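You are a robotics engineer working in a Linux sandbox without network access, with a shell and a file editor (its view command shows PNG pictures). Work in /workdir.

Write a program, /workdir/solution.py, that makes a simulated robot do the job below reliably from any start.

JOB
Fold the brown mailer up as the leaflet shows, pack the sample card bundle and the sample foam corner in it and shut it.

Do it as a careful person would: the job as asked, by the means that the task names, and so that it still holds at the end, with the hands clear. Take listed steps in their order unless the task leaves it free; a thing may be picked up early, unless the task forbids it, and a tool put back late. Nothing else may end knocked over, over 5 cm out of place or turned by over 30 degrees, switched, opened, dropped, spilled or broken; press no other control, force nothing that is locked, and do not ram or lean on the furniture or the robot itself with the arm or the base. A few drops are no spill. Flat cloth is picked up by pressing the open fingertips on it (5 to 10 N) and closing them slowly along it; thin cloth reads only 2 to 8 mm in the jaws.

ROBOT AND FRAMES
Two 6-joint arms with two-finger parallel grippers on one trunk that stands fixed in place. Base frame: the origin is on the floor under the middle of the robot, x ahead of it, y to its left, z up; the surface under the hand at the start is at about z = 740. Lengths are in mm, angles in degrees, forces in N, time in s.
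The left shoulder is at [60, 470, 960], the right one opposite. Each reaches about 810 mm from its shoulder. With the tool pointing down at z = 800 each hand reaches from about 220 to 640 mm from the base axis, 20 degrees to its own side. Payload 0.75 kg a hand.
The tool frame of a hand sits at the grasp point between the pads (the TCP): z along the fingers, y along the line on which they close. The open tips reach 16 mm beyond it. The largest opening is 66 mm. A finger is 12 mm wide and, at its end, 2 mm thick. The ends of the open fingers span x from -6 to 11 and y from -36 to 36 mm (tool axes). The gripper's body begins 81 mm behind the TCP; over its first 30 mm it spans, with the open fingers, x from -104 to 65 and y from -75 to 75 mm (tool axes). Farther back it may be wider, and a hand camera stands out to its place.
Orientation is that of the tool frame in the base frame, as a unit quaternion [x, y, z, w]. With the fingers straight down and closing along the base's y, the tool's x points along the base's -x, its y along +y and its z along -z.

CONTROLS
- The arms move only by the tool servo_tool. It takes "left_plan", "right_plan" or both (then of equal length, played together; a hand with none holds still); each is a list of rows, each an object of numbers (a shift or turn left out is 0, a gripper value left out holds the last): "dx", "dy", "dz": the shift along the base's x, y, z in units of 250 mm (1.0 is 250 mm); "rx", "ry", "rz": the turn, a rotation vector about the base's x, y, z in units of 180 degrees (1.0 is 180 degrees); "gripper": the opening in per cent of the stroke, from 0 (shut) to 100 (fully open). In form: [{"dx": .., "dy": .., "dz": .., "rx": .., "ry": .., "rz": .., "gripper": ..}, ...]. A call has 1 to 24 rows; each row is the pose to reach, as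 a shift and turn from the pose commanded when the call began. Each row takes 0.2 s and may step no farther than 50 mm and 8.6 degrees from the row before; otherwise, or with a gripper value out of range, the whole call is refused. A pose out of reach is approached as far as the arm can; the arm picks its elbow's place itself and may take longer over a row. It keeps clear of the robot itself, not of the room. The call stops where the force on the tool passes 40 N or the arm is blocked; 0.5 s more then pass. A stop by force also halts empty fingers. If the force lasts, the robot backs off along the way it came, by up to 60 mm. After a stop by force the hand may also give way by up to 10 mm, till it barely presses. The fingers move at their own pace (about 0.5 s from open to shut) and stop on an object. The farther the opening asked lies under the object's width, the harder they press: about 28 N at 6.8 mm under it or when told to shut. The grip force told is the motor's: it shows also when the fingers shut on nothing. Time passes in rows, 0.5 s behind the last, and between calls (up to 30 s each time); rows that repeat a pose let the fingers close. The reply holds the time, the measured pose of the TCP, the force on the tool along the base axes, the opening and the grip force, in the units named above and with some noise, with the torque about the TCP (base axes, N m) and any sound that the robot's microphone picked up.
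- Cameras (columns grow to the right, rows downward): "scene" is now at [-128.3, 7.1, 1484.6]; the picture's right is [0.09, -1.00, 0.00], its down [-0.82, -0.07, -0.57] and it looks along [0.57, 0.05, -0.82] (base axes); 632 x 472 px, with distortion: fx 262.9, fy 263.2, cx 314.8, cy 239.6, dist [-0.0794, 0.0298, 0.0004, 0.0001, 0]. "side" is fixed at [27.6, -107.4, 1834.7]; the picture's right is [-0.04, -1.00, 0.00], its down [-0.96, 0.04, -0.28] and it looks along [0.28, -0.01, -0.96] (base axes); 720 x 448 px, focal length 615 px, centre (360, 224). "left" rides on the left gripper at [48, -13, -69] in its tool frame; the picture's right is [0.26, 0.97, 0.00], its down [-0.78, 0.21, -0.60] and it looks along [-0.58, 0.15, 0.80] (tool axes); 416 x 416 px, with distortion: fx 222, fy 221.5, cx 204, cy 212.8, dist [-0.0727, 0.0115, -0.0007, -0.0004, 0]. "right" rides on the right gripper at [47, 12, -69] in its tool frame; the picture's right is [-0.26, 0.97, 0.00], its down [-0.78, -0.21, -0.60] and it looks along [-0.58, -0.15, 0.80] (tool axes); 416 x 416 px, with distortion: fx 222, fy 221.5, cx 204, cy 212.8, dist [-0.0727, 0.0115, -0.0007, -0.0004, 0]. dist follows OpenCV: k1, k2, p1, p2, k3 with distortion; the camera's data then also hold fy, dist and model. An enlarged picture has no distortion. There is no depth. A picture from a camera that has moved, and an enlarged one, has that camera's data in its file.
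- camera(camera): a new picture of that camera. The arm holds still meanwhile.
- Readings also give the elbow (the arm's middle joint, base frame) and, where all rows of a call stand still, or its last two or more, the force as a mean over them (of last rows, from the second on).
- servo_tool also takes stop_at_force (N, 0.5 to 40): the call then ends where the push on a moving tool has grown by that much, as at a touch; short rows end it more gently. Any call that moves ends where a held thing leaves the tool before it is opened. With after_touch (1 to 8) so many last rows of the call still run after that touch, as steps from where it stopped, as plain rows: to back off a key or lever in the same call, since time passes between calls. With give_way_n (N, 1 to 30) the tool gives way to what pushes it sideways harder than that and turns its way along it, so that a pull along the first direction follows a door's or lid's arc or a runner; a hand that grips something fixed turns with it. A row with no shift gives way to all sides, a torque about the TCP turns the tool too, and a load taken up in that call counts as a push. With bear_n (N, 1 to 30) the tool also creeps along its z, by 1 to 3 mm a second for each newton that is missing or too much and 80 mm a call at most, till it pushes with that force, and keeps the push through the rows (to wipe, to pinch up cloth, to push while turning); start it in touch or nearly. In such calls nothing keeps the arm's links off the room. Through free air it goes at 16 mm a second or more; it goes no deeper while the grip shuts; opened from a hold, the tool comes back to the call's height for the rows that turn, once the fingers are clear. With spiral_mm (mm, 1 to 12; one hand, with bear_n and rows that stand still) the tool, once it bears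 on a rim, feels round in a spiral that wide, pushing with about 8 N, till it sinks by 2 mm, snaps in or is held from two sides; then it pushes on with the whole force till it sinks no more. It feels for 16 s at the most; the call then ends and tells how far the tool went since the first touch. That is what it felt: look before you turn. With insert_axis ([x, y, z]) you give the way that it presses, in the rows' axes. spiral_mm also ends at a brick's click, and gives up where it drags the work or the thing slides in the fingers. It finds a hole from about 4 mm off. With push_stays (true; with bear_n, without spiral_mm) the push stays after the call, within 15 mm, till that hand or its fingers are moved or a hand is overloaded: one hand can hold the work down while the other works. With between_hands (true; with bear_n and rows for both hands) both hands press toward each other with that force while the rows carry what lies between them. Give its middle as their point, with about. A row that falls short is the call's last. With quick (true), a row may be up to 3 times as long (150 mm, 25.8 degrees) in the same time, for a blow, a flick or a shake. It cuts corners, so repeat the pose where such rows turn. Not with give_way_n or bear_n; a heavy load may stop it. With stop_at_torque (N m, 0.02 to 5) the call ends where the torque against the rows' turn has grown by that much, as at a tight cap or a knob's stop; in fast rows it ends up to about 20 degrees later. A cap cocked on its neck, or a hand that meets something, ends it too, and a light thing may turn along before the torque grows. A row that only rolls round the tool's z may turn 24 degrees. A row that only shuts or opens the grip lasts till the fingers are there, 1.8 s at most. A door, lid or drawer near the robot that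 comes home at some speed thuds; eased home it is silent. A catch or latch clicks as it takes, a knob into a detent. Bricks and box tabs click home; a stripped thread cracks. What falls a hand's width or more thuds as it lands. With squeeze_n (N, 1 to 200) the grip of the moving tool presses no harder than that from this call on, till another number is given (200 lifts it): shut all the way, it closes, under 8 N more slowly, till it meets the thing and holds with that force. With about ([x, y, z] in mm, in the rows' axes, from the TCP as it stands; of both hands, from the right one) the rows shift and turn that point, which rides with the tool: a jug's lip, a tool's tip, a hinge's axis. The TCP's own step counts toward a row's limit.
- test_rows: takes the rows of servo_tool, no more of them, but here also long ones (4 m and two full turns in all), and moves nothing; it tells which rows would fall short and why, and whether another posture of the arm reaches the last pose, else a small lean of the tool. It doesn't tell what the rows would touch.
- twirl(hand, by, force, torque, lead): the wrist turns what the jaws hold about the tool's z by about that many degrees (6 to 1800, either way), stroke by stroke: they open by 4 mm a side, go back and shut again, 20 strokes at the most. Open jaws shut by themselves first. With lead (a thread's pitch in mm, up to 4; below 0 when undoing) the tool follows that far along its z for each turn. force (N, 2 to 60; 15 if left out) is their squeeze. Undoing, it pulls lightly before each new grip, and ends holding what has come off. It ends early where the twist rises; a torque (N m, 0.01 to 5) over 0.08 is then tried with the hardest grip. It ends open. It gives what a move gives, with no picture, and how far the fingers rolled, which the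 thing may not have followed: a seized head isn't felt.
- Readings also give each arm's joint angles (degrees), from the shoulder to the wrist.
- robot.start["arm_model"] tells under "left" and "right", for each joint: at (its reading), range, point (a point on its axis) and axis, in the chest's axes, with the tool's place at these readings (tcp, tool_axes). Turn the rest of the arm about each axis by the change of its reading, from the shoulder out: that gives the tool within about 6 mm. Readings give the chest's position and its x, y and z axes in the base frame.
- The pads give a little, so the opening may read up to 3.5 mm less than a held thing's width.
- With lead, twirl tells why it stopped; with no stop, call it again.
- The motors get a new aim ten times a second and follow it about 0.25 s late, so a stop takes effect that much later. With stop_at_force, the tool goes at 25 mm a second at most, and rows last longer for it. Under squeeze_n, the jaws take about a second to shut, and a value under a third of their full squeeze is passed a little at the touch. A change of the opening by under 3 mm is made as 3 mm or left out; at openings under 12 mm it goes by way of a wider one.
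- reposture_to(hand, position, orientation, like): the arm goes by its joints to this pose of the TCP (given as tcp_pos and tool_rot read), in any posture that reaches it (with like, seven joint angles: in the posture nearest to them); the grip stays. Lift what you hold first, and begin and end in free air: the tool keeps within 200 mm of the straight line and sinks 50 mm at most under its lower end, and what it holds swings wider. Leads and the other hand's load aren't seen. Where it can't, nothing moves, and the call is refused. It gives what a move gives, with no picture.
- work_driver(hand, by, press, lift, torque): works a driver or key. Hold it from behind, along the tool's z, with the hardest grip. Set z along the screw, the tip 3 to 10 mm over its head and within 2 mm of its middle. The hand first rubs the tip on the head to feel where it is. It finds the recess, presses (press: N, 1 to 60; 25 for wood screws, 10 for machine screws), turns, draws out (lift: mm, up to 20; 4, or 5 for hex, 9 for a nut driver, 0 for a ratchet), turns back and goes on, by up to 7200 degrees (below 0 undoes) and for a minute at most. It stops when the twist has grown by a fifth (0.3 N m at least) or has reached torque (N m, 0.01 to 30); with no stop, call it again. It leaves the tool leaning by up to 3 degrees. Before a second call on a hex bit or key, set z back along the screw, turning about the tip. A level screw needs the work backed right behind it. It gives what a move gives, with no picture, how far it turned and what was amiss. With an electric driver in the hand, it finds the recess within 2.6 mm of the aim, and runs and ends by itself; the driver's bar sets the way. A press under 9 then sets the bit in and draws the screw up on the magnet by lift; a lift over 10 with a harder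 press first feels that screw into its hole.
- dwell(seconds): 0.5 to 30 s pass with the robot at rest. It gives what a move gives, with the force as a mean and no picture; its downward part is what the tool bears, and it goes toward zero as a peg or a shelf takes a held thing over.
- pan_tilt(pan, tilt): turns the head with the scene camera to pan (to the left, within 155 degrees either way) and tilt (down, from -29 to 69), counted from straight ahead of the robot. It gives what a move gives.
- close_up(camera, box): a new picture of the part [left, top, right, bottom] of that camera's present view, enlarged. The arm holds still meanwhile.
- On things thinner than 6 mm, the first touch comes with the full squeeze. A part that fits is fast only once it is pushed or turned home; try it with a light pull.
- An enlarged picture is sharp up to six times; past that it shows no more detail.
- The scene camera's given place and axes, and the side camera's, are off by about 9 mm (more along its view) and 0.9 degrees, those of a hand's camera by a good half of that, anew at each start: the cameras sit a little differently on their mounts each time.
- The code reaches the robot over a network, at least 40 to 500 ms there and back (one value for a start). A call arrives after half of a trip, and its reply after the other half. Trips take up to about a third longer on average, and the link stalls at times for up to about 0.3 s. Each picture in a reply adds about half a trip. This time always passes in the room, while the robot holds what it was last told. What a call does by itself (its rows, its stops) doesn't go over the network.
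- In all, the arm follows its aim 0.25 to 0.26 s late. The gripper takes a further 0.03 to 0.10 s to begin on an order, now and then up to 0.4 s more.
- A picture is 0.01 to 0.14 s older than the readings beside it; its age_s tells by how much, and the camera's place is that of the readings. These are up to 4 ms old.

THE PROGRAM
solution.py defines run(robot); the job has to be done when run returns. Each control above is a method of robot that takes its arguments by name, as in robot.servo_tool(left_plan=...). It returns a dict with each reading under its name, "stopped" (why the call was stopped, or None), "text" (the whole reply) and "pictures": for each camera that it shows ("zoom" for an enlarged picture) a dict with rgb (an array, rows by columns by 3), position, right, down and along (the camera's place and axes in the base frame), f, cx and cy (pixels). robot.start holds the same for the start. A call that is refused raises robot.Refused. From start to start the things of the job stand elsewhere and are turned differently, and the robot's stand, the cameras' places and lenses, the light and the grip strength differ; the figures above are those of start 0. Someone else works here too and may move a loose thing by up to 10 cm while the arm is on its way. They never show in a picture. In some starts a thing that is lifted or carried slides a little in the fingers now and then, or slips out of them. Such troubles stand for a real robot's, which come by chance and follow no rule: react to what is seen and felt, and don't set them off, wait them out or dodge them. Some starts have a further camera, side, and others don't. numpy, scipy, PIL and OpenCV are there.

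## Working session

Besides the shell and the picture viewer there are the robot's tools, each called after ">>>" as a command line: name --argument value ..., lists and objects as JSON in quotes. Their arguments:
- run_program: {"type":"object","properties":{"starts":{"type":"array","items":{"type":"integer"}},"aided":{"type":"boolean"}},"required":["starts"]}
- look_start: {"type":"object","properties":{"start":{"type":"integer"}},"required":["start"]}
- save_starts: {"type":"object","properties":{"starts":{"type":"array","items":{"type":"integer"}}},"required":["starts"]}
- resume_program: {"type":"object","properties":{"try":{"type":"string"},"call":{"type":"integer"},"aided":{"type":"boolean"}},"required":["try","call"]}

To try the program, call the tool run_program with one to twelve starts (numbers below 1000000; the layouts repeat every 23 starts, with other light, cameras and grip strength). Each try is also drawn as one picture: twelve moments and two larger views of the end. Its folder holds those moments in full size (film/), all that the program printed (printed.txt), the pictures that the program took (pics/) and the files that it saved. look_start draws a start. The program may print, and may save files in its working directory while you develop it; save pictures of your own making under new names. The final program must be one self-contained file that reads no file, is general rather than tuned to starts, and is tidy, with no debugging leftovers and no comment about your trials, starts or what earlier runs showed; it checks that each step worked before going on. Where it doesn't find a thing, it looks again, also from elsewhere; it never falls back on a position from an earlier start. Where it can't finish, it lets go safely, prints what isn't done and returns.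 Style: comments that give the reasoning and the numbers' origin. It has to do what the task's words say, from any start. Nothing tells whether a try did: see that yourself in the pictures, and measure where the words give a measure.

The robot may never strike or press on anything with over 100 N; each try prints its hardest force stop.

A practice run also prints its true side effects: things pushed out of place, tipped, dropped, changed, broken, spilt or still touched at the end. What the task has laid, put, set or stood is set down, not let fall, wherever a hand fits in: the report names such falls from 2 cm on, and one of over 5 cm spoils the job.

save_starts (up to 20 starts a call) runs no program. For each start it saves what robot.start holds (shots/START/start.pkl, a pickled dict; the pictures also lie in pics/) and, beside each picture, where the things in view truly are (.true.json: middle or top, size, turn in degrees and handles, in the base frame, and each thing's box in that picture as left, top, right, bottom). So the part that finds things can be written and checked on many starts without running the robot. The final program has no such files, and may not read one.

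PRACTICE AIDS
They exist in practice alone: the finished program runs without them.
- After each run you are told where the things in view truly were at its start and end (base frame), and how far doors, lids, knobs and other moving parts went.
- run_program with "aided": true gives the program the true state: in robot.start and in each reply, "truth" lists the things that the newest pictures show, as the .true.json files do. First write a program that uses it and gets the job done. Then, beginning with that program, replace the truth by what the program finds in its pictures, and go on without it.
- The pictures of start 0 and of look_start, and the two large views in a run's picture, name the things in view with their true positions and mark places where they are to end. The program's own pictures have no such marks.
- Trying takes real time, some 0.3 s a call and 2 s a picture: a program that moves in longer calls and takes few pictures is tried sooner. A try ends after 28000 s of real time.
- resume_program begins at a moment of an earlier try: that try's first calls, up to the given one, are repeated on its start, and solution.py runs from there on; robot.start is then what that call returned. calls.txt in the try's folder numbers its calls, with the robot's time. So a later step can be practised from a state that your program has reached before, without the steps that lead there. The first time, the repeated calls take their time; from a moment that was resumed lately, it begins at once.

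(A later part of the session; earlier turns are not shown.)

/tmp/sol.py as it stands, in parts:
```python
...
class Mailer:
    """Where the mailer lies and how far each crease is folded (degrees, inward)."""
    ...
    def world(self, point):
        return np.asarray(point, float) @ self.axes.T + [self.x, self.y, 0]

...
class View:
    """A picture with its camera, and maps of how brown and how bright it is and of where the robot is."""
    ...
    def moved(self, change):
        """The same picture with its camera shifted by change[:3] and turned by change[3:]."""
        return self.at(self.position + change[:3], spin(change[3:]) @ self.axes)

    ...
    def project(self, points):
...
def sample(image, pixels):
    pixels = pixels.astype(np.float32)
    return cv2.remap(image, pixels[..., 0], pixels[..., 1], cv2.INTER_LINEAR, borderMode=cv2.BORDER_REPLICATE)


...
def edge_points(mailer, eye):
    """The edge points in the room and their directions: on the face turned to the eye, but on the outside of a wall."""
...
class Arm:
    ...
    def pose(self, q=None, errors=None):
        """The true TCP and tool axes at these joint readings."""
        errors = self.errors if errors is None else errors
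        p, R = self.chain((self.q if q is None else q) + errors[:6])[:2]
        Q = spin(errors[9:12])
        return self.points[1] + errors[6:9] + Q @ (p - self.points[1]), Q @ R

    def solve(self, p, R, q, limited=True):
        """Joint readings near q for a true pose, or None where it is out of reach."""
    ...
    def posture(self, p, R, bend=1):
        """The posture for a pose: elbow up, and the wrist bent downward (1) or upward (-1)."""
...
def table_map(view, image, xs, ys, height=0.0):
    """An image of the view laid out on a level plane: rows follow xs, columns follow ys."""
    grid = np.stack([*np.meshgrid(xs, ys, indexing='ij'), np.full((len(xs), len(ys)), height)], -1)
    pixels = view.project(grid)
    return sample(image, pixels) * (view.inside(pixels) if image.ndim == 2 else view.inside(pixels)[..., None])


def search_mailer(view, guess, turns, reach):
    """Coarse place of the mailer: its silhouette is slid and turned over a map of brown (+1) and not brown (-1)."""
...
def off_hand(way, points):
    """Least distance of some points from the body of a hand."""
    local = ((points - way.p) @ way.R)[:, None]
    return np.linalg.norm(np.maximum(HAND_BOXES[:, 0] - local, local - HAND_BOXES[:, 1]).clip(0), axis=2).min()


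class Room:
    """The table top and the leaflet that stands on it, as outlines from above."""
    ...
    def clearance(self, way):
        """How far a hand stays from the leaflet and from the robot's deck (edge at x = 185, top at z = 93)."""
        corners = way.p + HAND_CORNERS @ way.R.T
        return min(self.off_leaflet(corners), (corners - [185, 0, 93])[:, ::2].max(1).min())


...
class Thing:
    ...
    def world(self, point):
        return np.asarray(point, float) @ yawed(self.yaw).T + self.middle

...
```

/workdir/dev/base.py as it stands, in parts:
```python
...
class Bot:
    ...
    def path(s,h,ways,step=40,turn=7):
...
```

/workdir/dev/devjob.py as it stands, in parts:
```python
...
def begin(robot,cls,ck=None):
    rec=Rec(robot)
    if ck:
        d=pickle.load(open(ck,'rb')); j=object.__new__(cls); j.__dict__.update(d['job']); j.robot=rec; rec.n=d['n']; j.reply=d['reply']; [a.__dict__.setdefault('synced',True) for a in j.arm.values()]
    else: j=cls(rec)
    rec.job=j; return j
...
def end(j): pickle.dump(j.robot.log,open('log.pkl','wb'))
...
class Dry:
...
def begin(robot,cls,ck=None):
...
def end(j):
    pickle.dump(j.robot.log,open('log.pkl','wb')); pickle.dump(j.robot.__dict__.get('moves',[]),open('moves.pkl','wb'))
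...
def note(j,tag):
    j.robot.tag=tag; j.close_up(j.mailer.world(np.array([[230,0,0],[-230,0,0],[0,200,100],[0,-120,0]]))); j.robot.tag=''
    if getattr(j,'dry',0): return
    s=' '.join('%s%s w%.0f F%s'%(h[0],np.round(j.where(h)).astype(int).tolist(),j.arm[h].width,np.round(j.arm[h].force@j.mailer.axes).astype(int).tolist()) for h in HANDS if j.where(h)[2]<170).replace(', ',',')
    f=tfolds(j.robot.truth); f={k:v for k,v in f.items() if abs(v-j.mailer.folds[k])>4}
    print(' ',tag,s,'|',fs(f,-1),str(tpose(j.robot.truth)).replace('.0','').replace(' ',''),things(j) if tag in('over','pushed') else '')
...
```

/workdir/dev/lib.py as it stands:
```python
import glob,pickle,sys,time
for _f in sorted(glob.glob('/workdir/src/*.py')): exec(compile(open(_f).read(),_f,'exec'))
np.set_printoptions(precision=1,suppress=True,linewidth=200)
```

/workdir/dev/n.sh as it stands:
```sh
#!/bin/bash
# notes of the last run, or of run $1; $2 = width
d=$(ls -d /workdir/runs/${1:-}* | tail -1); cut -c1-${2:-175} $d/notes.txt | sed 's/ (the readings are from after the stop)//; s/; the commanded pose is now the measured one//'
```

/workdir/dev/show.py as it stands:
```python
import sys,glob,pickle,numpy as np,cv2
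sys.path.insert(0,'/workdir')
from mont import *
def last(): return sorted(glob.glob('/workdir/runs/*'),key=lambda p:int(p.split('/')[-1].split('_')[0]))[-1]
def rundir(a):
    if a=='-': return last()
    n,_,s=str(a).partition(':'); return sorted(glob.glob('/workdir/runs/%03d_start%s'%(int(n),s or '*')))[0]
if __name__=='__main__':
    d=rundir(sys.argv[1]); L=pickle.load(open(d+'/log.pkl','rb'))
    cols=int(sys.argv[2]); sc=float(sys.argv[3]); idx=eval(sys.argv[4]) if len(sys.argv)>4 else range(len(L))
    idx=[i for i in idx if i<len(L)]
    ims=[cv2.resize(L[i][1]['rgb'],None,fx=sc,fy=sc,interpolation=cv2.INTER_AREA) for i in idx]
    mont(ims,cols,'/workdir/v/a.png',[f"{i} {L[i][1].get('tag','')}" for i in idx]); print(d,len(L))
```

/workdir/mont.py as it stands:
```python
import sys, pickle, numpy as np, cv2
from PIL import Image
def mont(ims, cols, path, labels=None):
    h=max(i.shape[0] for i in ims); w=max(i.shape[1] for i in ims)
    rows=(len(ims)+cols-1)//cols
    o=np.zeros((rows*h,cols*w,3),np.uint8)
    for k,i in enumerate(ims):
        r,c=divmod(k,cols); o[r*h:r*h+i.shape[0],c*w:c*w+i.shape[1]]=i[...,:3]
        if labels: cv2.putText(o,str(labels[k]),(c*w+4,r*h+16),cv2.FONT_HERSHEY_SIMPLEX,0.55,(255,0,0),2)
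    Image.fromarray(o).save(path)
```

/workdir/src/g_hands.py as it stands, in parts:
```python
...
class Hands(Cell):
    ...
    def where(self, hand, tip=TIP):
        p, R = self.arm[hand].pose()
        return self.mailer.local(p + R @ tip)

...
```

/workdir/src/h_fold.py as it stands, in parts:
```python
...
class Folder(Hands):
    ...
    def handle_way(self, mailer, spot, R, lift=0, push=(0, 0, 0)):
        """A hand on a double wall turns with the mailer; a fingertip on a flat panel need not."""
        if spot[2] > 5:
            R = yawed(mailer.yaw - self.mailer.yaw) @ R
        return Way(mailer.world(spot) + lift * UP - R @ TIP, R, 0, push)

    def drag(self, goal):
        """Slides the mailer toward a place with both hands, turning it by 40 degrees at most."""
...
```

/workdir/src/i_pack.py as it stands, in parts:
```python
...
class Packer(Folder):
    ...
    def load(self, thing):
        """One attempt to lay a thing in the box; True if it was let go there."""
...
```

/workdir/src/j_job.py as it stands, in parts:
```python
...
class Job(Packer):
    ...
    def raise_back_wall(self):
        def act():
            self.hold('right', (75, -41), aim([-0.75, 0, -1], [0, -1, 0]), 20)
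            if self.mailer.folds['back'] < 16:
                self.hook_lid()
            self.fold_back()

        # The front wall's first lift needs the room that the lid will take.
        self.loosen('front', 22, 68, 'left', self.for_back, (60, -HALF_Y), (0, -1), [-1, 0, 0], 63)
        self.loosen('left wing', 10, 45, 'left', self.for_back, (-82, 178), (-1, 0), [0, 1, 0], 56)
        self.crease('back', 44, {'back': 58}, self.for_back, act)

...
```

View /workdir/v/a.png

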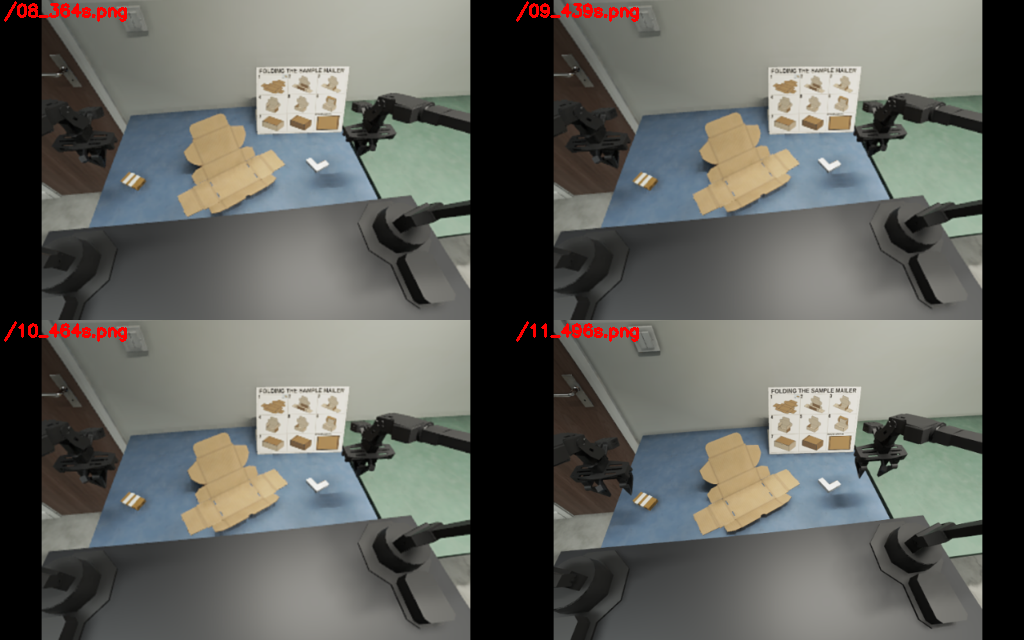

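```bash
cd /workdir; cat > solution.py <<'E'
import sys; sys.path.insert(0,'/workdir/dev')
from go import *
def run(robot):
    j=begin(robot,Job,'/workdir/runs/103_start5/ck_209.pkl'); j.cheat=False
    out=sys.stdout; sys.stdout=open('notes.txt','w',buffering=1)
    mv=j.move
    def move(ways,**o):
        if len(ways)==2 and len(ways['left'])>3 and o.get('free') is False:
            n=len(ways['left'])
            for a,b in ((0,n//3),(n//3,2*n//3),(2*n//3,n)):
                ok=mv({h:w[a:b] for h,w in ways.items()},**o); j.note('part')
            return ok
        ok=mv(ways,**o)
        if o.get('free') is False: print('  mv',[(h,np.round(j.where(h),1),np.round(j.arm[h].force)) for h in ways])
        return ok
    j.move=move
    j.drag(j.for_front)
    sys.stdout=out; end(j)
E
```

```text
(no output)
```

>>> resume_program --try "103_start5" --call 209 --aided true

```text
start 5: the program ran to its end; ended at 392 s after 17 calls; force stops 1, the hardest at 46 N; side effects: none; picture: runs/104_start5/film.png
truly, at the start (base frame, mm): brown mailer middle [347.0, -48.0, 741.0], turned -77.0 degrees; sample card bundle middle [448.0, 329.0, 748.0], turned -13.0 degrees; brown mailer inside top [351.0, -47.0, 743.0], turned -77.0 degrees; sample foam corner middle [416.0, -348.0, 748.0], turned -65.0 degrees; brown mailer right wall top middle [382.0, -204.0, 741.0], turned to 0.0 degrees (shut 90.0, open 0.0); brown mailer right outer wall middle [375.0, -170.0, 741.0], turned to -0.0 degrees (shut 90.0, open 0.0); brown mailer right inner wall middle [390.0, -237.0, 741.0], turned to 0.0 degrees (shut 90.0, open 0.0); brown mailer right back ear middle [457.0, -141.0, 741.0], turned to 0.0 degrees (shut 90.0, open 0.0); brown mailer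 right front ear middle [288.0, -179.0, 741.0], turned to -0.0 degrees (shut 90.0, open 0.0); brown mailer left wall top middle [313.0, 108.0, 741.0], turned to 0.0 degrees (shut 90.0, open 0.0); brown mailer right lid wing middle [541.0, -112.0, 741.0], turned to 0.0 degrees (shut 90.0, open 0.0); brown mailer left inner wall middle [305.0, 142.0, 741.0], turned to 0.0 degrees (shut 90.0, open 0.0); brown mailer back wall middle [433.0, -29.0, 741.0], turned to -0.0 degrees (shut 90.0, open 0.0); brown mailer left outer wall middle [320.0, 74.0, 741.0], turned to -0.0 degrees (shut 90.0, open 0.0); brown mailer left back ear middle [407.0, 83.0, 741.0], turned to 0.0 degrees (shut 90.0, open 0.0); brown mailer front wall middle [262.0, -67.0, 741.0], turned to 0.0 degrees (shut 90.0, open 0.0)
truly, at the end (base frame, mm): brown mailer middle [374.0, 4.0, 741.0], turned -64.0 degrees; sample card bundle middle [405.0, 429.0, 748.0], turned -30.0 degrees; brown mailer inside top [378.0, 6.0, 743.0], turned -64.0 degrees; sample foam corner middle [416.0, -348.0, 748.0], turned -65.0 degrees; brown mailer left lid wing middle [441.0, 152.0, 838.0], turned to 20.3 degrees (shut 90.0, open 0.0); brown mailer left inner wall middle [289.0, 179.0, 742.0], turned to 0.1 degrees (shut 90.0, open 0.0); brown mailer right front ear middle [350.0, -136.0, 755.0], turned to 0.1 degrees (shut 90.0, open 0.0); brown mailer left back ear middle [392.0, 141.0, 765.0], turned to 0.3 degrees (shut 90.0, open 0.0); brown mailer left wall top middle [304.0, 148.0, 742.0], turned to -0.1 degrees (shut 90.0, open 0.0); brown mailer right inner wall middle [459.0, -170.0, 742.0], turned to -0.0 degrees (shut 90.0, open 0.0); brown mailer right wall top middle [444.0, -139.0, 742.0], turned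 to -0.0 degrees (shut 90.0, open 0.0); brown mailer left outer wall middle [320.0, 117.0, 742.0], turned to 0.0 degrees (shut 90.0, open 0.0); brown mailer right outer wall middle [429.0, -108.0, 742.0], turned to 0.0 degrees (shut 90.0, open 0.0); brown mailer tuck flap middle [537.0, 84.0, 899.0], turned to 0.1 degrees (shut 90.0, open 0.0); brown mailer left front ear middle [249.0, 71.0, 755.0], turned to 0.0 degrees (shut 90.0, open 0.0); brown mailer lid middle [492.0, 62.0, 833.0], turned to 2.6 degrees (shut 90.0, open 0.0)
truly, parts that move: brown mailer right wall top turns from 90 (shut) to 0 (open) degrees: 0 at the start, 0 to 0 on the way, -0 at the end; brown mailer right outer wall turns from 90 (shut) to 0 (open) degrees: -0 at the start, -0 to 0.6 on the way, 0 at the end; brown mailer right inner wall turns from 90 (shut) to 0 (open) degrees: 0 at the start, 0 to 0 on the way, -0 at the end; brown mailer right back ear turns from 90 (shut) to 0 (open) degrees: 0 at the start, -0.1 to 0 on the way, 0 at the end; brown mailer right front ear turns from 90 (shut) to 0 (open) degrees: -0 at the start, -0 to 0.1 on the way, 0.1 at the end; brown mailer left wall top turns from 90 (shut) to 0 (open) degrees: 0 at the start, -0.1 to 0 on the way, -0.1 at the end; brown mailer right lid wing turns from 90 (shut) to 0 (open) degrees: 0 at the start, -0.7 to 0 on the way, -0.7 at the end; brown mailer left inner wall turns from 90 (shut) to 0 (open) degrees: 0 at the start, 0 to 0.1 on the way, 0.1 at the end
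```

```bash
cd /workdir; dev/n.sh "" 190; python3 dev/show.py - 2 0.9 "[0,2]"
```

```text
    drag (-195, 0, 5) (30, 15, 5)
  mv [('left', array([-199.2,    0.3,   27.3]), array([ 1., -0.,  2.]))]
  mv [('right', array([29.6, 14.6,  6.2]), array([-2., -2., 20.]))]
  part l[-190,40,28] w0 F[-2,0,0] r[32,13,6] w0 F[-5,4,10] |  [373,13,-64,0] 
  part l[-178,72,27] w0 F[-1,-1,2] r[36,12,6] w0 F[-4,2,10] |  [374,10,-64,0] 
  part l[-160,109,26] w0 F[-1,-1,1] r[40,11,6] w0 F[-6,3,10] |  [375,7,-64,0] 
  mv [('left', array([-150.4,  114. ,   72.8]), array([ 0., -1., -2.]))]
  mv [('right', array([42.4, 11.1, 20.8]), array([ 0., -0., -1.]))]
#226 look 376 5 -63 (+2 +1 +1 t0)  
/workdir/runs/104_start5 6
```

View /workdir/v/a.png

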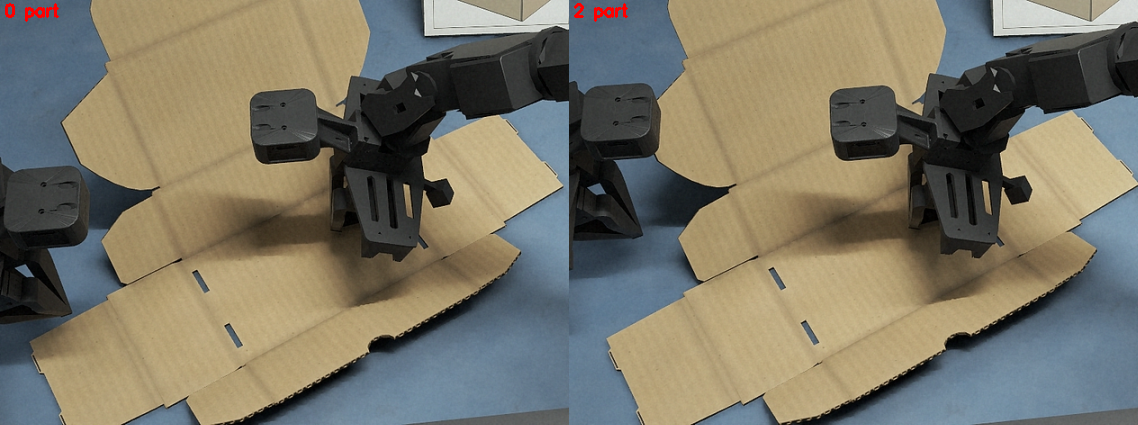

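```bash
cd /workdir; cat > dev/t44.py <<'E'
from devjob import *
d=glob.glob('/workdir/runs/%s*'%sys.argv[1])[0]
fs_=sorted([f for f in glob.glob(d+'/ck_*.pkl')],key=lambda f:pickle.load(open(f,'rb'))['n'])
for f in fs_:
    c=pickle.load(open(f,'rb')); out=[]
    for h,a in c['job']['arm'].items():
        out.append('%s %s %s'%(h[0],a.pose()[0]-a.pose(a.wanted)[0],np.degrees(a.q-a.wanted)))
    print(f.split('/')[-1],*out)
for h,a in c['job']['arm'].items(): print(h,np.round(np.degrees(a.lag_terms),2).tolist())
E
python3 dev/t44.py 103
```

```text
ck_cal.pkl l [2.8 0.2 4. ] [-0.4 -0.1 -0.7  0.2  0.4 -0.5] r [-0.4 -1.4  1.4] [-0.3 -0.5  0.2  0.1  0.  -0.1]
ck_73.pkl l [-2.1 -0.6  0. ] [ 0.2 -0.2  0.2  0.1  0.2  0.2] r [ 2.  -1.3  6.7] [-0.5 -0.8 -0.6  0.2  0.6 -0.4]
ck_space.pkl l [-2.1 -0.6  0. ] [ 0.2 -0.2  0.2  0.1  0.2  0.2] r [ 2.  -1.3  6.7] [-0.5 -0.8 -0.6  0.2  0.6 -0.4]
ck_89.pkl l [0.3 0.7 0.6] [-0.1 -0.  -0.1 -0.1  0.1 -0. ] r [ 0.  -0.2 -0.6] [ 0.   0.1  0.1 -0.1 -0.1  0. ]
ck_102.pkl l [-1.5 -0.4 -0.9] [ 0.5 -0.1  0.3 -0.4 -0.1  0.3] r [-2.  -0.6  0.2] [ 0.2 -0.3  0.3 -0.2  0.2  0.2]
ck_115.pkl l [-0.8  0.2 -0.8] [ 0.1 -0.   0.2 -0.1 -0.1 -0.1] r [ 0.6 -0.8 -0.5] [-0.   0.3 -0.1 -0.2  0.1  0.2]
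ck_130.pkl l [-1.2 -0.1  0.5] [ 0.1 -0.3  0.2 -0.   0.   0.1] r [-0.8 -1.8 -1.1] [-0.2  0.1  0.2 -0.1  0.1  0.2]
ck_147.pkl l [ 0.4  0.7 -1.7] [-0.1  0.2  0.2 -0.1 -0.4 -0.1] r [-1.1 -1.9 -0.7] [-0.2 -0.   0.2 -0.1  0.2  0.2]
ck_167.pkl l [-0.7 -1.5  0.1] [ 0.1 -0.1  0.1  0.4 -0.1 -0. ] r [-1.6 -2.  -0.7] [-0.2 -0.1  0.3 -0.1  0.2  0.3]
ck_197.pkl l [0.4 1.1 0.6] [-0.4 -0.  -0.1  0.2  0.1 -0.2] r [ 0.3  0.3 -0.1] [ 0.1  0.2 -0.1 -0.   0.1  0.2]
ck_back.pkl l [0.4 1.1 0.6] [-0.4 -0.  -0.1  0.2  0.1 -0.2] r [ 0.3  0.3 -0.1] [ 0.1  0.2 -0.1 -0.   0.1  0.2]
ck_209.pkl l [ 8.7 -3.9 31.7] [ 1.9 -0.5 -5.9 -2.1  6.1  2.1] r [-1.5 -3.   0.6] [-0.5 -0.3  0.2 -0.   0.4 -0.5]
ck_221.pkl l [ 7.8 -4.9 31.3] [ 1.8 -0.3 -6.  -1.6  6.4  1.6] r [-0.9  0.1  0.7] [ 0.3 -0.1 -0.  -0.2  0.3  0.4]
ck_233.pkl l [ 8.5 -5.2 30.8] [ 1.9 -0.2 -6.  -1.7  6.2  1.7] r [ 1.6 -0.3  0.4] [-0.1  0.3 -0.3 -0.   0.1 -0.3]
ck_245.pkl l [ 7.9 -5.7 28.9] [ 2.1 -0.1 -5.7 -1.8  5.9  2.2] r [ 0.1 -0.5 -0.6] [ 0.1  0.1  0.1 -0.2 -0.1  0.1]
ck_257.pkl l [ 8.4 -5.7 29.8] [ 2.  -0.2 -5.8 -1.7  5.9  1.9] r [-0.5  0.1  0.3] [ 0.2 -0.  -0.  -0.1  0.2 -0.1]
ck_269.pkl l [ 7.2 -5.8 27.9] [ 2.1 -0.1 -5.5 -1.7  5.8  2. ] r [-0.3 -0.3 -0.6] [ 0.1  0.1  0.1 -0.1  0.  -0.1]
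left [[0.1, 0.0, 0.35], [-0.51, 0.17, 0.62], [-0.01, 0.09, 0.52], [-0.38, 0.42, 0.23], [0.22, 0.39, 0.09], [0.29, 0.0, 0.42]]
right [[0.03, 0.0, 0.15], [0.15, 0.11, 0.52], [-0.05, 0.16, 0.54], [-0.05, 0.41, 0.24], [0.06, 0.3, 0.19], [-0.04, -0.0, 0.36]]
```

```bash
cd /workdir; cat > solution.py <<'E'
import sys; sys.path.insert(0,'/workdir/dev')
from go import *
def run(robot):
    j=begin(robot,Job,'/workdir/runs/103_start5/ck_73.pkl'); j.cheat=False
    out=sys.stdout; sys.stdout=open('notes.txt','w',buffering=1)
    tk=j.take
    def take(r):
        tk(r); a=j.arm['left']; t=r['text']
        print(j.robot.n,[l for l in t.split('\n') if not re.match('(left_|right_|chest|head|time)',l)],np.round(a.pose()[0]),np.round(a.pose()[1][:,0],1),np.round(a.pose()[1][:,2],1),np.round(np.degrees(a.q)),np.round(a.force),'clear %.0f'%j.room.clearance(Way(*a.pose())))
        return r
    j.take=take
    j.drag(j.for_back)
    j.drag(j.for_back)
    j.mailer=j.mailer.but({'back':50}); j.look=lambda *a:0
    j.drag(j.for_front)
    print(np.round(j.arm['left'].pose()[0]))
    sys.stdout=out; end(j)
E
```

```text
(no output)
```

>>> resume_program --try "103_start5" --call 73 --aided true

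```text
start 5: the program ran to its end; ended at 175 s after 37 calls; force stops 1, the hardest at 49 N; side effects: none; picture: runs/105_start5/film.png
truly, at the start (base frame, mm): brown mailer middle [347.0, -48.0, 741.0], turned -77.0 degrees; sample card bundle middle [448.0, 329.0, 748.0], turned -13.0 degrees; brown mailer inside top [351.0, -47.0, 743.0], turned -77.0 degrees; sample foam corner middle [416.0, -348.0, 748.0], turned -65.0 degrees; brown mailer right wall top middle [382.0, -204.0, 741.0], turned to 0.0 degrees (shut 90.0, open 0.0); brown mailer right outer wall middle [375.0, -170.0, 741.0], turned to -0.0 degrees (shut 90.0, open 0.0); brown mailer right inner wall middle [390.0, -237.0, 741.0], turned to 0.0 degrees (shut 90.0, open 0.0); brown mailer right back ear middle [457.0, -141.0, 741.0], turned to 0.0 degrees (shut 90.0, open 0.0); brown mailer right front ear middle [288.0, -179.0, 741.0], turned to -0.0 degrees (shut 90.0, open 0.0); brown mailer left wall top middle [313.0, 108.0, 741.0], turned to 0.0 degrees (shut 90.0, open 0.0); brown mailer right lid wing middle [541.0, -112.0, 741.0], turned to 0.0 degrees (shut 90.0, open 0.0); brown mailer left inner wall middle [305.0, 142.0, 741.0], turned to 0.0 degrees (shut 90.0, open 0.0); brown mailer back wall middle [433.0, -29.0, 741.0], turned to -0.0 degrees (shut 90.0, open 0.0); brown mailer left outer wall middle [320.0, 74.0, 741.0], turned to -0.0 degrees (shut 90.0, open 0.0); brown mailer left back ear middle [407.0, 83.0, 741.0], turned to 0.0 degrees (shut 90.0, open 0.0); brown mailer front wall middle [262.0, -67.0, 741.0], turned to 0.0 degrees (shut 90.0, open 0.0)
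truly, at the end (base frame, mm): brown mailer middle [393.0, 18.0, 742.0], turned -84.0 degrees; sample card bundle middle [405.0, 429.0, 748.0], turned -30.0 degrees; brown mailer inside top [397.0, 18.0, 743.0], turned -84.0 degrees; sample foam corner middle [416.0, -348.0, 748.0], turned -65.0 degrees; brown mailer left inner wall middle [372.0, 211.0, 742.0], turned to 0.1 degrees (shut 90.0, open 0.0); brown mailer left wall top middle [376.0, 177.0, 742.0], turned to -0.1 degrees (shut 90.0, open 0.0); brown mailer right inner wall middle [414.0, -175.0, 742.0], turned to 0.0 degrees (shut 90.0, open 0.0); brown mailer left outer wall middle [380.0, 142.0, 742.0], turned to 0.0 degrees (shut 90.0, open 0.0); brown mailer left front ear middle [295.0, 123.0, 742.0], turned to 0.2 degrees (shut 90.0, open 0.0); brown mailer right wall top middle [411.0, -141.0, 742.0], turned to -0.0 degrees (shut 90.0, open 0.0); brown mailer right front ear middle [320.0, -106.0, 742.0], turned to 0.0 degrees (shut 90.0, open 0.0); brown mailer left back ear middle [467.0, 141.0, 742.0], turned to 0.0 degrees (shut 90.0, open 0.0); brown mailer right outer wall middle [407.0, -107.0, 742.0], turned to 0.0 degrees (shut 90.0, open 0.0); brown mailer left lid wing middle [555.0, 141.0, 742.0], turned to 0.0 degrees (shut 90.0, open 0.0); brown mailer right back ear middle [492.0, -87.0, 742.0], turned to 0.0 degrees (shut 90.0, open 0.0); mailer leaflet middle [706.0, -326.0, 873.0], turned -93.0 degrees
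truly, parts that move: brown mailer right wall top turns from 90 (shut) to 0 (open) degrees: 0 at the start, 0 to 0 on the way, -0 at the end; brown mailer right outer wall turns from 90 (shut) to 0 (open) degrees: -0 at the start, -0 to -0 on the way, 0 at the end; brown mailer right inner wall turns from 90 (shut) to 0 (open) degrees: 0 at the start, 0 to 0 on the way, 0 at the end; brown mailer right back ear turns from 90 (shut) to 0 (open) degrees: 0 at the start, 0 to 0 on the way, 0 at the end; brown mailer right front ear turns from 90 (shut) to 0 (open) degrees: -0 at the start, -0 to -0 on the way, 0 at the end; brown mailer left wall top turns from 90 (shut) to 0 (open) degrees: 0 at the start, -0.1 to 0 on the way, -0.1 at the end; brown mailer right lid wing turns from 90 (shut) to 0 (open) degrees: 0 at the start, 0 to 0 on the way, 0 at the end; brown mailer left inner wall turns from 90 (shut) to 0 (open) degrees: 0 at the start, 0 to 0.1 on the way, 0.1 at the end
```

```bash
cd /workdir; dev/n.sh "" 330
```

```text
    drag (-195, 0, 5) (30, 15, 5)
74 ["left joints allow a turn about the tool's z of: [100.0, -240.0]", "right joints allow a turn about the tool's z of: [230.0, -110.0]"] [305. 144. 127.] [ 0.   0.9 -0.4] [ 0.1 -0.4 -0.9] [ 49.  10. 121.  22.  28. -69.] [-1.  0.  0.] clear 86
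75 ["left joints allow a turn about the tool's z of: [80.0, -270.0]", "right joints allow a turn about the tool's z of: [240.0, -100.0]"] [303. 147.  32.] [ 0.   0.9 -0.4] [ 0.1 -0.4 -0.9] [ 49.  24. 125.  50.  14. -98.] [ 0. -1.  1.] clear 32
76 ["left joints allow a turn about the tool's z of: [60.0, -240.0]"] [302. 146.  21.] [ 0.1  0.9 -0.4] [ 0.1 -0.4 -0.9] [  49.   26.  125.   57.   13. -106.] [ 1. -0. 22.] clear 30
77 ["right joints allow a turn about the tool's z of: [250.0, -100.0]"] [302. 146.  21.] [ 0.1  0.9 -0.4] [ 0.1 -0.4 -0.9] [  49.   26.  125.   57.   13. -106.] [ 1. -0. 18.] clear 30
78 ["left hand out of reach, approached as far as the arm can: row 13 (row 13: the arm would meet the robot's body; short by 10.0 mm and 0.0 degrees)", "left joints allow a turn about the tool's z of: [0.0, -190.0]", "right joints allow a turn about the tool's z of: [220.0, -130.0]"] [269. 240.  21.] [ 0.   0.9 -0.4] [ 0.1 -0.4 
STOP 79 stopped in row 3 (left hand): the force on the tool passed its limit at 49 N
79 ["left joints allow a turn about the tool's z of: [30.0, -220.0]", 'stops so far: 1, the hardest at 49 N', 'stopped in row 3 (left hand): the force on the tool passed its limit at 49 N'] [271. 239.  22.] [-0.   0.9 -0.4] [ 0.1 -0.4 -0.9] [  40.
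80 ["right joints allow a turn about the tool's z of: [210.0, -130.0]", 'stops so far: 1, the hardest at 49 N'] [271. 239.  22.] [-0.   0.9 -0.4] [ 0.1 -0.4 -0.9] [  40.   18.  143.   86.   14. -143.] [ 1. -1.  0.] clear 2
81 ["right joints allow a turn about the tool's z of: [210.0, -130.0]", 'stops so far: 1, the hardest at 49 N'] [271. 239.  22.] [-0.   0.9 -0.4] [ 0.1 -0.4 -0.9] [  40.   18.  143.   86.   14. -143.] [ 1.  0. -1.] clear 2
82 ["left joints allow a turn about the tool's z of: [80.0, -270.0]", "right joints allow a turn about the tool's z of: [210.0, -140.0]", 'stops so far: 1, the hardest at 49 N'] [253. 295. 122.] [ 0.   0.9 -0.4] [ 0.1 -0.4 -0.9] [ 30. -11. 149.  33.  30. -97.] [ 1. -1.  0.] clear 46
83 ["left joints allow a turn about the tool's z of: [180.0, -160.0]", "right joints allow a turn about the tool's z of: [150.0, -190.0]", 'stops so far: 1, the hardest at 49 N'] [299. 395. 206.] [-1.   0.1  0. ] [-0. -0. -1.] [ 18. -16. 129.  -2.  66.   7.] [ 0.  0. -2.] clear 142
84 ["left joints allow a turn about the tool's z of: [180.0, -160.0]", "right joints allow a turn about the tool's z of: [150.0, -190.0]", 'stops so far: 1, the hardest at 49 N'] [299. 401. 210.] [-1. -0.  0.] [-0. -0. -1.] [ 18. -16. 128.  -4.  67.  12.] [ 1.  0. -1.] clear 147
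85 ['stops so far: 1, the hardest at 49 N'] [300. 401. 210.] [-1. -0.  0.] [-0. -0. -1.] [ 18. -16. 128.  -4.  67.  12.] [ 2. -0. -0.] clear 147
86 ['stops so far: 1, the hardest at 49 N'] [300. 401. 210.] [-1. -0. -0.] [ 0.  0. -1.] [ 18. -16. 128.  -4.  67.  12.] [ 0.  1. -1.] clear 147
#89 look 355 89 -69 (+1 -0 +1 t0)  
    drag (-115, 85, 5) (30, 15, 5)
90 ["left joints allow a turn about the tool's z of: [80.0, -260.0]", "right joints allow a turn about the tool's z of: [210.0, -130.0]", 'stops so far: 1, the hardest at 49 N'] [392. 230. 126.] [ 0.   0.9 -0.4] [ 0.1 -0.4 -0.9] [ 28.  13. 117.  28.  37. -92.] [-1.  1.  0.] clear 121
91 ["left joints allow a turn about the tool's z of: [60.0, -290.0]", "right joints allow a turn about the tool's z of: [220.0, -130.0]", 'stops so far: 1, the hardest at 49 N'] [390. 232.  32.] [ 0.   0.9 -0.4] [ 0.1 -0.4 -0.9] [  28.   26.  120.   45.   24. -112.] [ 1. -0.  1.] clear 117
92 ["left joints allow a turn about the tool's z of: [60.0, -290.0]", 'stops so far: 1, the hardest at 49 N'] [391. 231.  21.] [ 0.   0.9 -0.4] [ 0.1 -0.4 -0.9] [  28.   28.  120.   49.   23. -117.] [-1.  2. 20.] clear 118
93 ["right joints allow a turn about the tool's z of: [220.0, -130.0]", 'stops so far: 1, the hardest at 49 N'] [391. 231.  21.] [ 0.   0.9 -0.4] [ 0.1 -0.4 -0.9] [  28.   28.  120.   49.   23. -117.] [ 0. -0. 18.] clear 118
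94 ["left joints allow a turn about the tool's z of: [50.0, -300.0]", "right joints allow a turn about the tool's z of: [210.0, -130.0]", 'stops so far: 1, the hardest at 49 N'] [365. 255.  21.] [ 0.   0.9 -0.4] [ 0.1 -0.4 -0.9] [  26.   25.  128.   57.   21. -127.] [ 6. -4.  9.] clear 92
95 ["left joints allow a turn about the tool's z of: [50.0, -290.0]", 'stops so far: 1, the hardest at 49 N'] [366. 255.  37.] [ 0.   0.9 -0.4] [ 0.1 -0.4 -0.9] [  26.   22.  128.   51.   23. -121.] [ 0.  1. -1.] clear 93
96 ["right joints allow a turn about the tool's z of: [210.0, -130.0]", 'stops so far: 1, the hardest at 49 N'] [366. 255.  37.] [ 0.   0.9 -0.4] [ 0.1 -0.4 -0.9] [  26.   22.  128.   51.   23. -121.] [-0.  1. -0.] clear 93
97 ["left joints allow a turn about the tool's z of: [80.0, -270.0]", "right joints allow a turn about the tool's z of: [210.0, -140.0]", 'stops so far: 1, the hardest at 49 N'] [366. 256. 126.] [ 0.   0.9 -0.4] [ 0.1 -0.4 -0.9] [ 26.   7. 125.  30.  36. -96.] [ 0. -0. -1.] clear 98
98 ["left joints allow a turn about the tool's z of: [180.0, -160.0]", "right joints allow a turn about the tool's z of: [150.0, -190.0]", 'stops so far: 1, the hardest at 49 N'] [301. 394. 205.] [-1.   0.1  0. ] [-0. -0. -1.] [ 18. -15. 128.  -3.  66.   7.] [ 2. -1. -0.] clear 142
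99 ["left joints allow a turn about the tool's z of: [180.0, -160.0]", "right joints allow a turn about the tool's z of: [150.0, -190.0]", 'stops so far: 1, the hardest at 49 N'] [297. 401. 209.] [-1.  0.  0.] [-0.  0. -1.] [ 18. -16. 129.  -4.  67.  12.] [-0.  0. -1.] clear 145
#100 look 350 103 -66 (-0 +0 +0 t0)  
    drag (-195, 0, 5) (30, 15, 5)
101 ["left joints allow a turn about the tool's z of: [80.0, -260.0]", "right joints allow a turn about the tool's z of: [210.0, -130.0]", 'stops so far: 1, the hardest at 49 N'] [269. 288. 129.] [-0.   0.9 -0.4] [ 0.1 -0.4 -0.9] [ 30. -10. 145.  31.  33. -92.] [0. 1. 1.] clear 61
102 ["left joints allow a turn about the tool's z of: [80.0, -270.0]", "right joints allow a turn about the tool's z of: [210.0, -130.0]", 'stops so far: 1, the hardest at 49 N'] [268. 286. 126.] [ 0.   0.9 -0.4] [ 0.1 -0.4 -0.9] [ 30.  -9. 146.  33.  31. -97.] [-0.  0.  0.] clear 58
103 ["left joints allow a turn about the tool's z of: [20.0, -220.0]", "right joints allow a turn about the tool's z of: [210.0, -130.0]", 'stops so far: 1, the hardest at 49 N'] [265. 287.  32.] [ 0.1  0.9 -0.4] [ 0.1 -0.4 -0.9] [  30.   13.  149.   84.   17. -152.] [ 0. -0.  2.] clear -2
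104 ["left hand out of reach, approached as far as the arm can: row 8 (row 8: the arm would meet the robot's body; short by 5.0 mm and 1.0 degrees)", "left joints allow a turn about the tool's z of: [10.0, -190.0]", 'stops so far: 1, the hardest at 49 N'] [268. 285.  21.] [ 0.   0.9 -0.4] [ 0.1 -0.4 -0.9] [  30.   16.  149.   94
105 ["right joints allow a turn about the tool's z of: [210.0, -130.0]", 'stops so far: 1, the hardest at 49 N'] [268. 285.  21.] [ 0.   0.9 -0.4] [ 0.1 -0.4 -0.9] [  30.   16.  149.   94.   18. -162.] [-1.  0. 16.] clear -0
106 ["left joints allow a turn about the tool's z of: [60.0, -280.0]", "right joints allow a turn about the tool's z of: [230.0, -110.0]", 'stops so far: 1, the hardest at 49 N'] [392. 210.  21.] [ 0.   0.9 -0.4] [ 0.1 -0.4 -0.9] [  31.   30.  117.   47.   24. -111.] [-8.  8. 21.] clear 121
107 ["left joints allow a turn about the tool's z of: [70.0, -280.0]", 'stops so far: 1, the hardest at 49 N'] [395. 206.  39.] [ 0.   0.9 -0.4] [ 0.1 -0.4 -0.9] [  31.   27.  117.   44.   25. -108.] [ 0.  0. -2.] clear 122
108 ["right joints allow a turn about the tool's z of: [230.0, -110.0]", 'stops so far: 1, the hardest at 49 N'] [395. 206.  40.] [ 0.   0.9 -0.4] [ 0.1 -0.4 -0.9] [  31.   27.  117.   44.   25. -108.] [ 0.  0. -2.] clear 123
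109 ["left joints allow a turn about the tool's z of: [80.0, -260.0]", "right joints allow a turn about the tool's z of: [220.0, -120.0]", 'stops so far: 1, the hardest at 49 N'] [396. 207. 128.] [ 0.   0.9 -0.4] [ 0.1 -0.4 -0.9] [ 31.  14. 114.  27.  36. -89.] [ 0.  0. -1.] clear 125
110 ["left joints allow a turn about the tool's z of: [180.0, -160.0]", "right joints allow a turn about the tool's z of: [150.0, -190.0]", 'stops so far: 1, the hardest at 49 N'] [303. 398. 212.] [-1.  0. -0.] [ 0.  0. -1.] [ 19. -16. 127.  -5.  67.  13.] [ 2. -0.  1.] clear 148
[303. 398. 212.]
```

```bash
cd /workdir; cat > dev/t45.py <<'E'
from go import *
j=begin(Dry(),Job,'/workdir/runs/103_start5/ck_73.pkl')
def comfort_parts(self,hand,ways,mailers):
    arm=self.arm[hand]; edges=[edge_points(m,self.overview.position)[0][::3] for m in mailers]; q=arm.posture(ways[0].p,ways[0].R); out=[]
    for way,near in zip(ways,edges):
        q=None if q is None else arm.solve(way.p,way.R,q)
        if q is None: return None
        a=np.degrees(q); out.append([self.room.clearance(way)-8,off_hand(way,near)-14,abs(a[4])-8,a[2]-35,152-a[2],170-np.abs(a[[3,5]]).max()])
    return np.round(np.min(out,0)).astype(int)
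for start,goal in ((j.mailer,j.for_back),(Mailer(330,110,-63,{'back':51,'front':26,'left wing':19}),Mailer(395,10,-90,{'back':51,'front':26,'left wing':19}))):
    j.mailer=start
    for hand,s in SIDE.items():
        for x,y in ((30,15),(70,15),(125,-15),(125,35),(195,0),(115,85),(60,88)):
            print(hand,x,y,*[comfort_parts(j,hand,[j.handle_way(m,(s*x,y,5),aim([0.1,0.45*s,-1],c)) for m in (start,goal)],(start,goal)) for c in ([0,-s,0],[-1,0,0],[0,s,0])])
E
python3 dev/t45.py
```

```text
left 30 15 [32 25  9 49 32 69] [ 50  25   9  49  33 122] [51 25  8 50 32 47]
left 70 15 [40 23  7 60 24 53] [ 53  23   8  60  24 109] [40 23  7 61 24 55]
left 125 -15 [-6 20  5 76 11 24] [ 2 20  6 76 11 81] [-6 20  6 77 10 67]
left 125 35 [35 20  9 71 16 34] [48 20  9 71 16 99] [35 20  9 72 15 71]
left 195 0 [-22  21   5  89   0   2] [-10  22   5  89   0  72] [-22  21   5  90   0  70]
left 115 85 [84 22 13 62 24 44] [ 97  22  14  62  25 114] [84 22 14 62 24 71]
left 60 88 [73 22 15 47 35 59] [ 92  22  15  47  35 124] [95 22 15 48 34 59]
right 30 15 [-82  29  18  23  51  98] [-86  29  18  24  51 118] [-71  30  17  25  50  30]
right 70 15 [-92  19  17  33  45  87] [-98  20  18  33  45 124] [-91  19  17  34  45  37]
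right 125 -15 [-94  20  15  51  33  68] [-105   20   15   51   33  118] [-99  20  15  52  32  48]
right 125 35 [-119   19   20   35   44   77] [-127   20   20   35   44  128] [-124   19   20   37   44   46]
right 195 0 [-93  20  19  55  31  57] [-102   20   19   55   32  118] [-108   20   19   56   31   62]
right 115 85 [-126   20   26   12   58   85] [-124   20   27   12   58  130] [-117   20   26   14   57   42]
right 60 88 None None None
left 30 15 [48  1  8 52 31 69] [ 61   4   8  52  31 120] [48  5  8 53 31 61]
left 70 15 [29  0  6 60 23 52] [ 42  -6   7  60  23 106] [30  6  6 61 22 70]
left 125 -15 [-18  20   5  75  10  21] [-5  1  5 75 10 75] [-17  20   5  76   9  72]
left 125 35 [ 22 -13   8  65  14  31] [ 35 -14   8  65  14  94] [ 22 -13   8  66  14  82]
left 195 0 [-25  20   9  82  -2  -2] [-24  21  10  82  -2  65] [-27  20  10  83  -2  62]
left 115 85 [ 71 -14  12  52  22  41] [ 84 -14  13  52  22 111] [ 72 -14  12  53  21  77]
left 60 88 [ 99 -14  13  41  32  58] [112 -14  14  41  33 121] [ 99 -14  13  42  32  67]
right 30 15 [-35  21  27  26  70 109] [-44  12  27  26  70 117] [-83  21  26  27  69  30]
right 70 15 [-72  19  24  34  61 101] [-82   8  24  34  61 124] [-103   19   23   36   60   37]
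right 125 -15 [-91  18  17  52  45  87] [-101   18   18   52   45  131] [-91  18  17  53  44  48]
right 125 35 [-108   18   23   36   55   89] [-106   10   24   36   55  133] [-102   18   23   38   54   46]
right 195 0 [-106   20   18   55   38   69] [-118   20   19   55   38  123] [-110   20   18   56   37   62]
right 115 85 [-114  -14   31   13   69   92] [-125   -9   31   13   69  129] [-124  -14   30   15   68   42]
right 60 88 None None None
```

```bash
cd /workdir; cat > dev/t46.py <<'E'
from devjob import *
sys.path.insert(0,'/workdir')
from mont import *
ims=[];tags=[]
for run in sys.argv[1:]:
    d=glob.glob('/workdir/runs/%s*'%run)[0]; L=pickle.load(open(d+'/log.pkl','rb')); c=pickle.load(open(d+'/ck_cal.pkl','rb'))
    p=[p for k,p in L if k=='scene' and p['n']<=c['n']][-1]; v=View(p).moved(p['scene_error']); r=Room(v); im=p['rgb'].copy()
    for o,col in ((r.table,(255,0,0)),(r.leaflet,(0,255,0))): cv2.polylines(im,[np.int32(v.project(np.c_[o,0*o[:,0]]))],True,col)
    ims.append(cv2.resize(im,None,fx=1.5,fy=1.5)); tags.append(run)
    xs,ys=180+5*np.arange(160),-800+5*np.arange(320); b=table_map(v,v.brown,xs,ys); print(np.percentile(b[np.ix_((xs>250)&(xs<550),abs(ys)<350)],25))
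    ims.append(cv2.resize(cv2.applyColorMap(np.uint8(np.clip((v.brown+0.25)*500,0,255)),cv2.COLORMAP_JET)[...,::-1],None,fx=1.5,fy=1.5)); tags.append('')
mont(ims,2,'/workdir/v/a.png',tags)
E
python3 dev/t46.py 103
```

```text
-0.10043013
```

View /workdir/v/a.png

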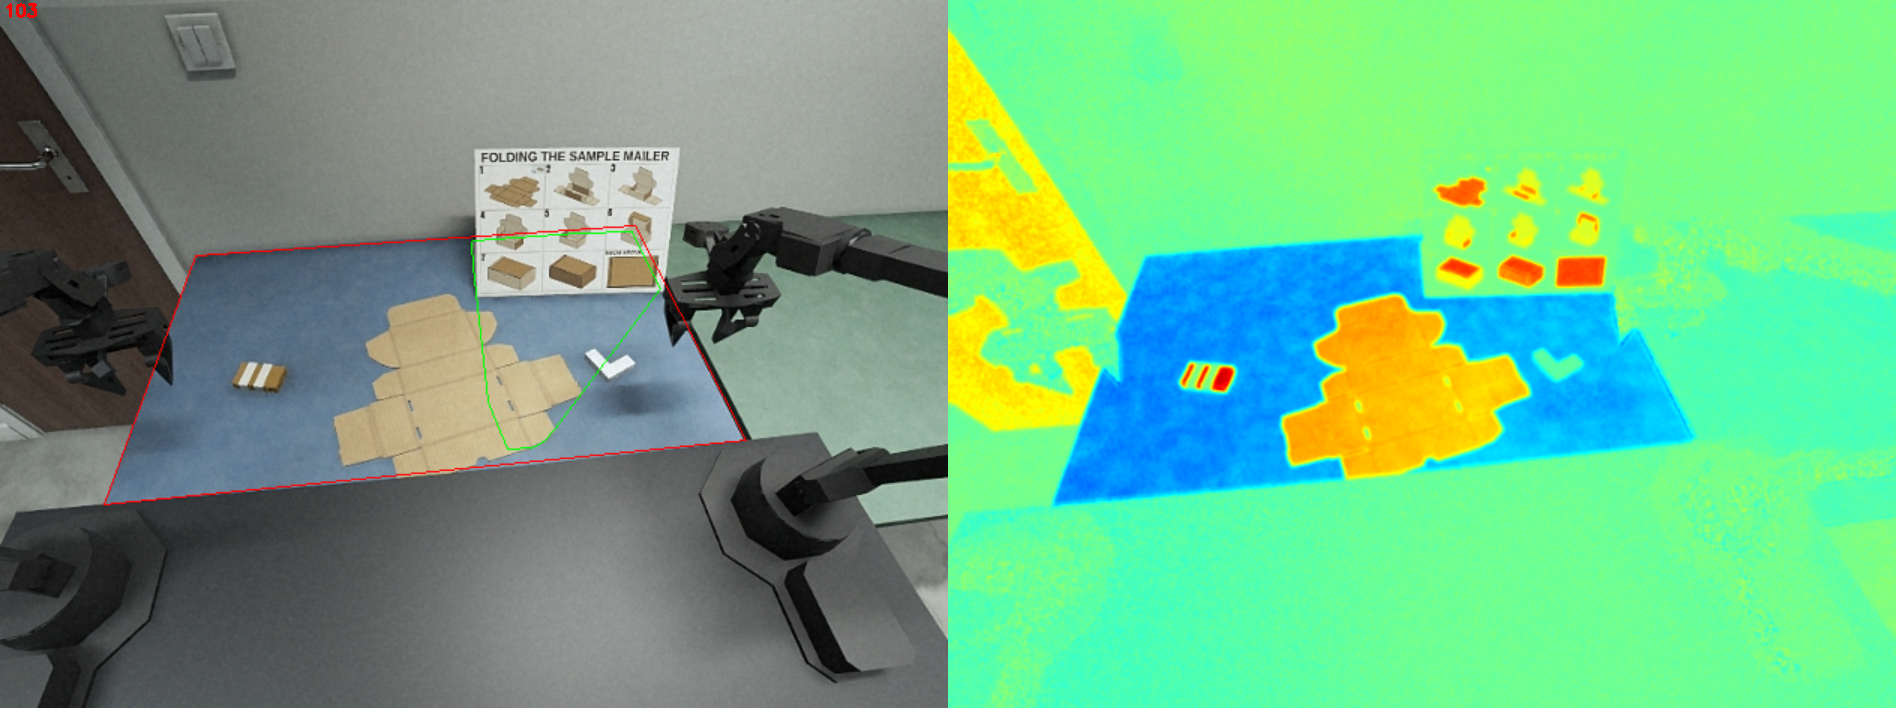

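```bash
cd /workdir; cat > dev/t47.py <<'E'
from devjob import *
for st in sorted(int(s) for s in os.listdir('/workdir/shots')):
    S=pickle.load(open('/workdir/shots/%d/start.pkl'%st,'rb')); v=View(S['pictures']['scene'])
    m=search_mailer(v,Mailer(350,0,0),range(0,360,4),260)
    xs,ys=np.arange(250,550,5),np.arange(-350,350,5); b=table_map(v,v.brown,xs,ys); br=table_map(v,v.bright,xs,ys)
    G=np.stack([*np.meshgrid(np.arange(-70,71,5),np.arange(0,200,5)),np.zeros((40,29))],-1); px=v.project(m.world(G)); ok=sample(v.robot,px)<0.1
    card=sample(v.brown,px)[ok]; out='%d table %.3f (%.0f) card %.3f..%.3f (%.0f) p85 %.3f'%(st,np.percentile(b,25),np.median(br[b<np.percentile(b,40)]),*np.percentile(card,[20,80]),np.median(sample(v.bright,px)[ok]),np.percentile(b,90))
    for h in HANDS:
        w=View(S['pictures'][h]); b=w.brown[w.robot<0.1]; out+=' | %s %.2f %.2f'%(h[0],*np.percentile(b,[5,95]))
    print(out)
E
python3 dev/t47.py
```

```text
0 table -0.081 (334) card 0.141..0.154 (442) p85 0.150 | l -0.10 0.14 | r -0.06 0.17
1 table -0.048 (364) card 0.160..0.170 (446) p85 0.166 | l -0.08 0.13 | r -0.05 0.17
2 table -0.074 (320) card 0.134..0.150 (465) p85 0.150 | l -0.09 0.14 | r -0.07 0.16
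3 table -0.097 (348) card 0.118..0.124 (450) p85 0.125 | l -0.10 0.10 | r -0.11 0.12
4 table -0.066 (467) card 0.127..0.134 (500) p85 0.137 | l -0.08 0.14 | r -0.07 0.15
5 table -0.100 (355) card 0.114..0.123 (466) p85 0.120 | l -0.10 0.13 | r -0.08 0.15
6 table -0.081 (366) card 0.137..0.148 (422) p85 0.144 | l -0.07 0.17 | r -0.08 0.15
7 table -0.076 (415) card 0.124..0.137 (462) p85 0.134 | l -0.09 0.14 | r -0.09 0.13
8 table -0.100 (272) card 0.128..0.135 (372) p85 0.133 | l -0.10 0.13 | r -0.09 0.14
9 table -0.056 (304) card 0.164..0.169 (397) p85 0.169 | l 0.03 0.13 | r -0.07 0.16
10 table -0.116 (370) card 0.105..0.120 (423) p85 0.113 | l -0.12 0.11 | r -0.12 0.11
11 table -0.074 (268) card 0.151..0.159 (335) p85 0.158 | l -0.09 0.15 | r -0.08 0.16
12 table -0.086 (371) card 0.139..0.145 (407) p85 0.145 | l -0.11 0.13 | r -0.12 0.12
13 table -0.075 (308) card 0.146..0.160 (423) p85 0.156 | l -0.10 0.14 | r -0.07 0.16
14 table -0.106 (329) card 0.124..0.130 (429) p85 0.129 | l -0.13 0.11 | r -0.15 0.08
15 table -0.087 (308) card 0.132..0.140 (462) p85 0.141 | l -0.10 0.14 | r -0.10 0.14
16 table -0.049 (317) card 0.158..0.165 (431) p85 0.163 | l -0.08 0.15 | r -0.07 0.16
17 table -0.081 (310) card 0.137..0.155 (390) p85 0.152 | l -0.09 0.12 | r -0.09 0.15
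18 table -0.105 (350) card 0.112..0.135 (454) p85 0.124 | l 0.02 0.14 | r -0.12 0.12
19 table -0.058 (337) card 0.146..0.159 (494) p85 0.158 | l -0.08 0.14 | r -0.05 0.16
20 table -0.072 (425) card 0.135..0.152 (446) p85 0.143 | l -0.08 0.15 | r -0.07 0.15
21 table -0.106 (276) card 0.119..0.131 (381) p85 0.127 | l -0.11 0.12 | r -0.10 0.14
22 table -0.099 (246) card 0.124..0.133 (384) p85 0.132 | l -0.12 0.12 | r -0.11 0.12
100 table -0.081 (396) card 0.134..0.143 (461) p85 0.140 | l -0.08 0.15 | r -0.10 0.13
1234 table -0.085 (334) card 0.128..0.137 (491) p85 0.138 | l -0.09 0.15 | r -0.05 0.18
5678 table -0.080 (354) card 0.143..0.149 (419) p85 0.147 | l -0.10 0.13 | r -0.08 0.03
90001 table -0.099 (287) card 0.125..0.135 (345) p85 0.133 | l -0.08 0.16 | r -0.09 0.15
```

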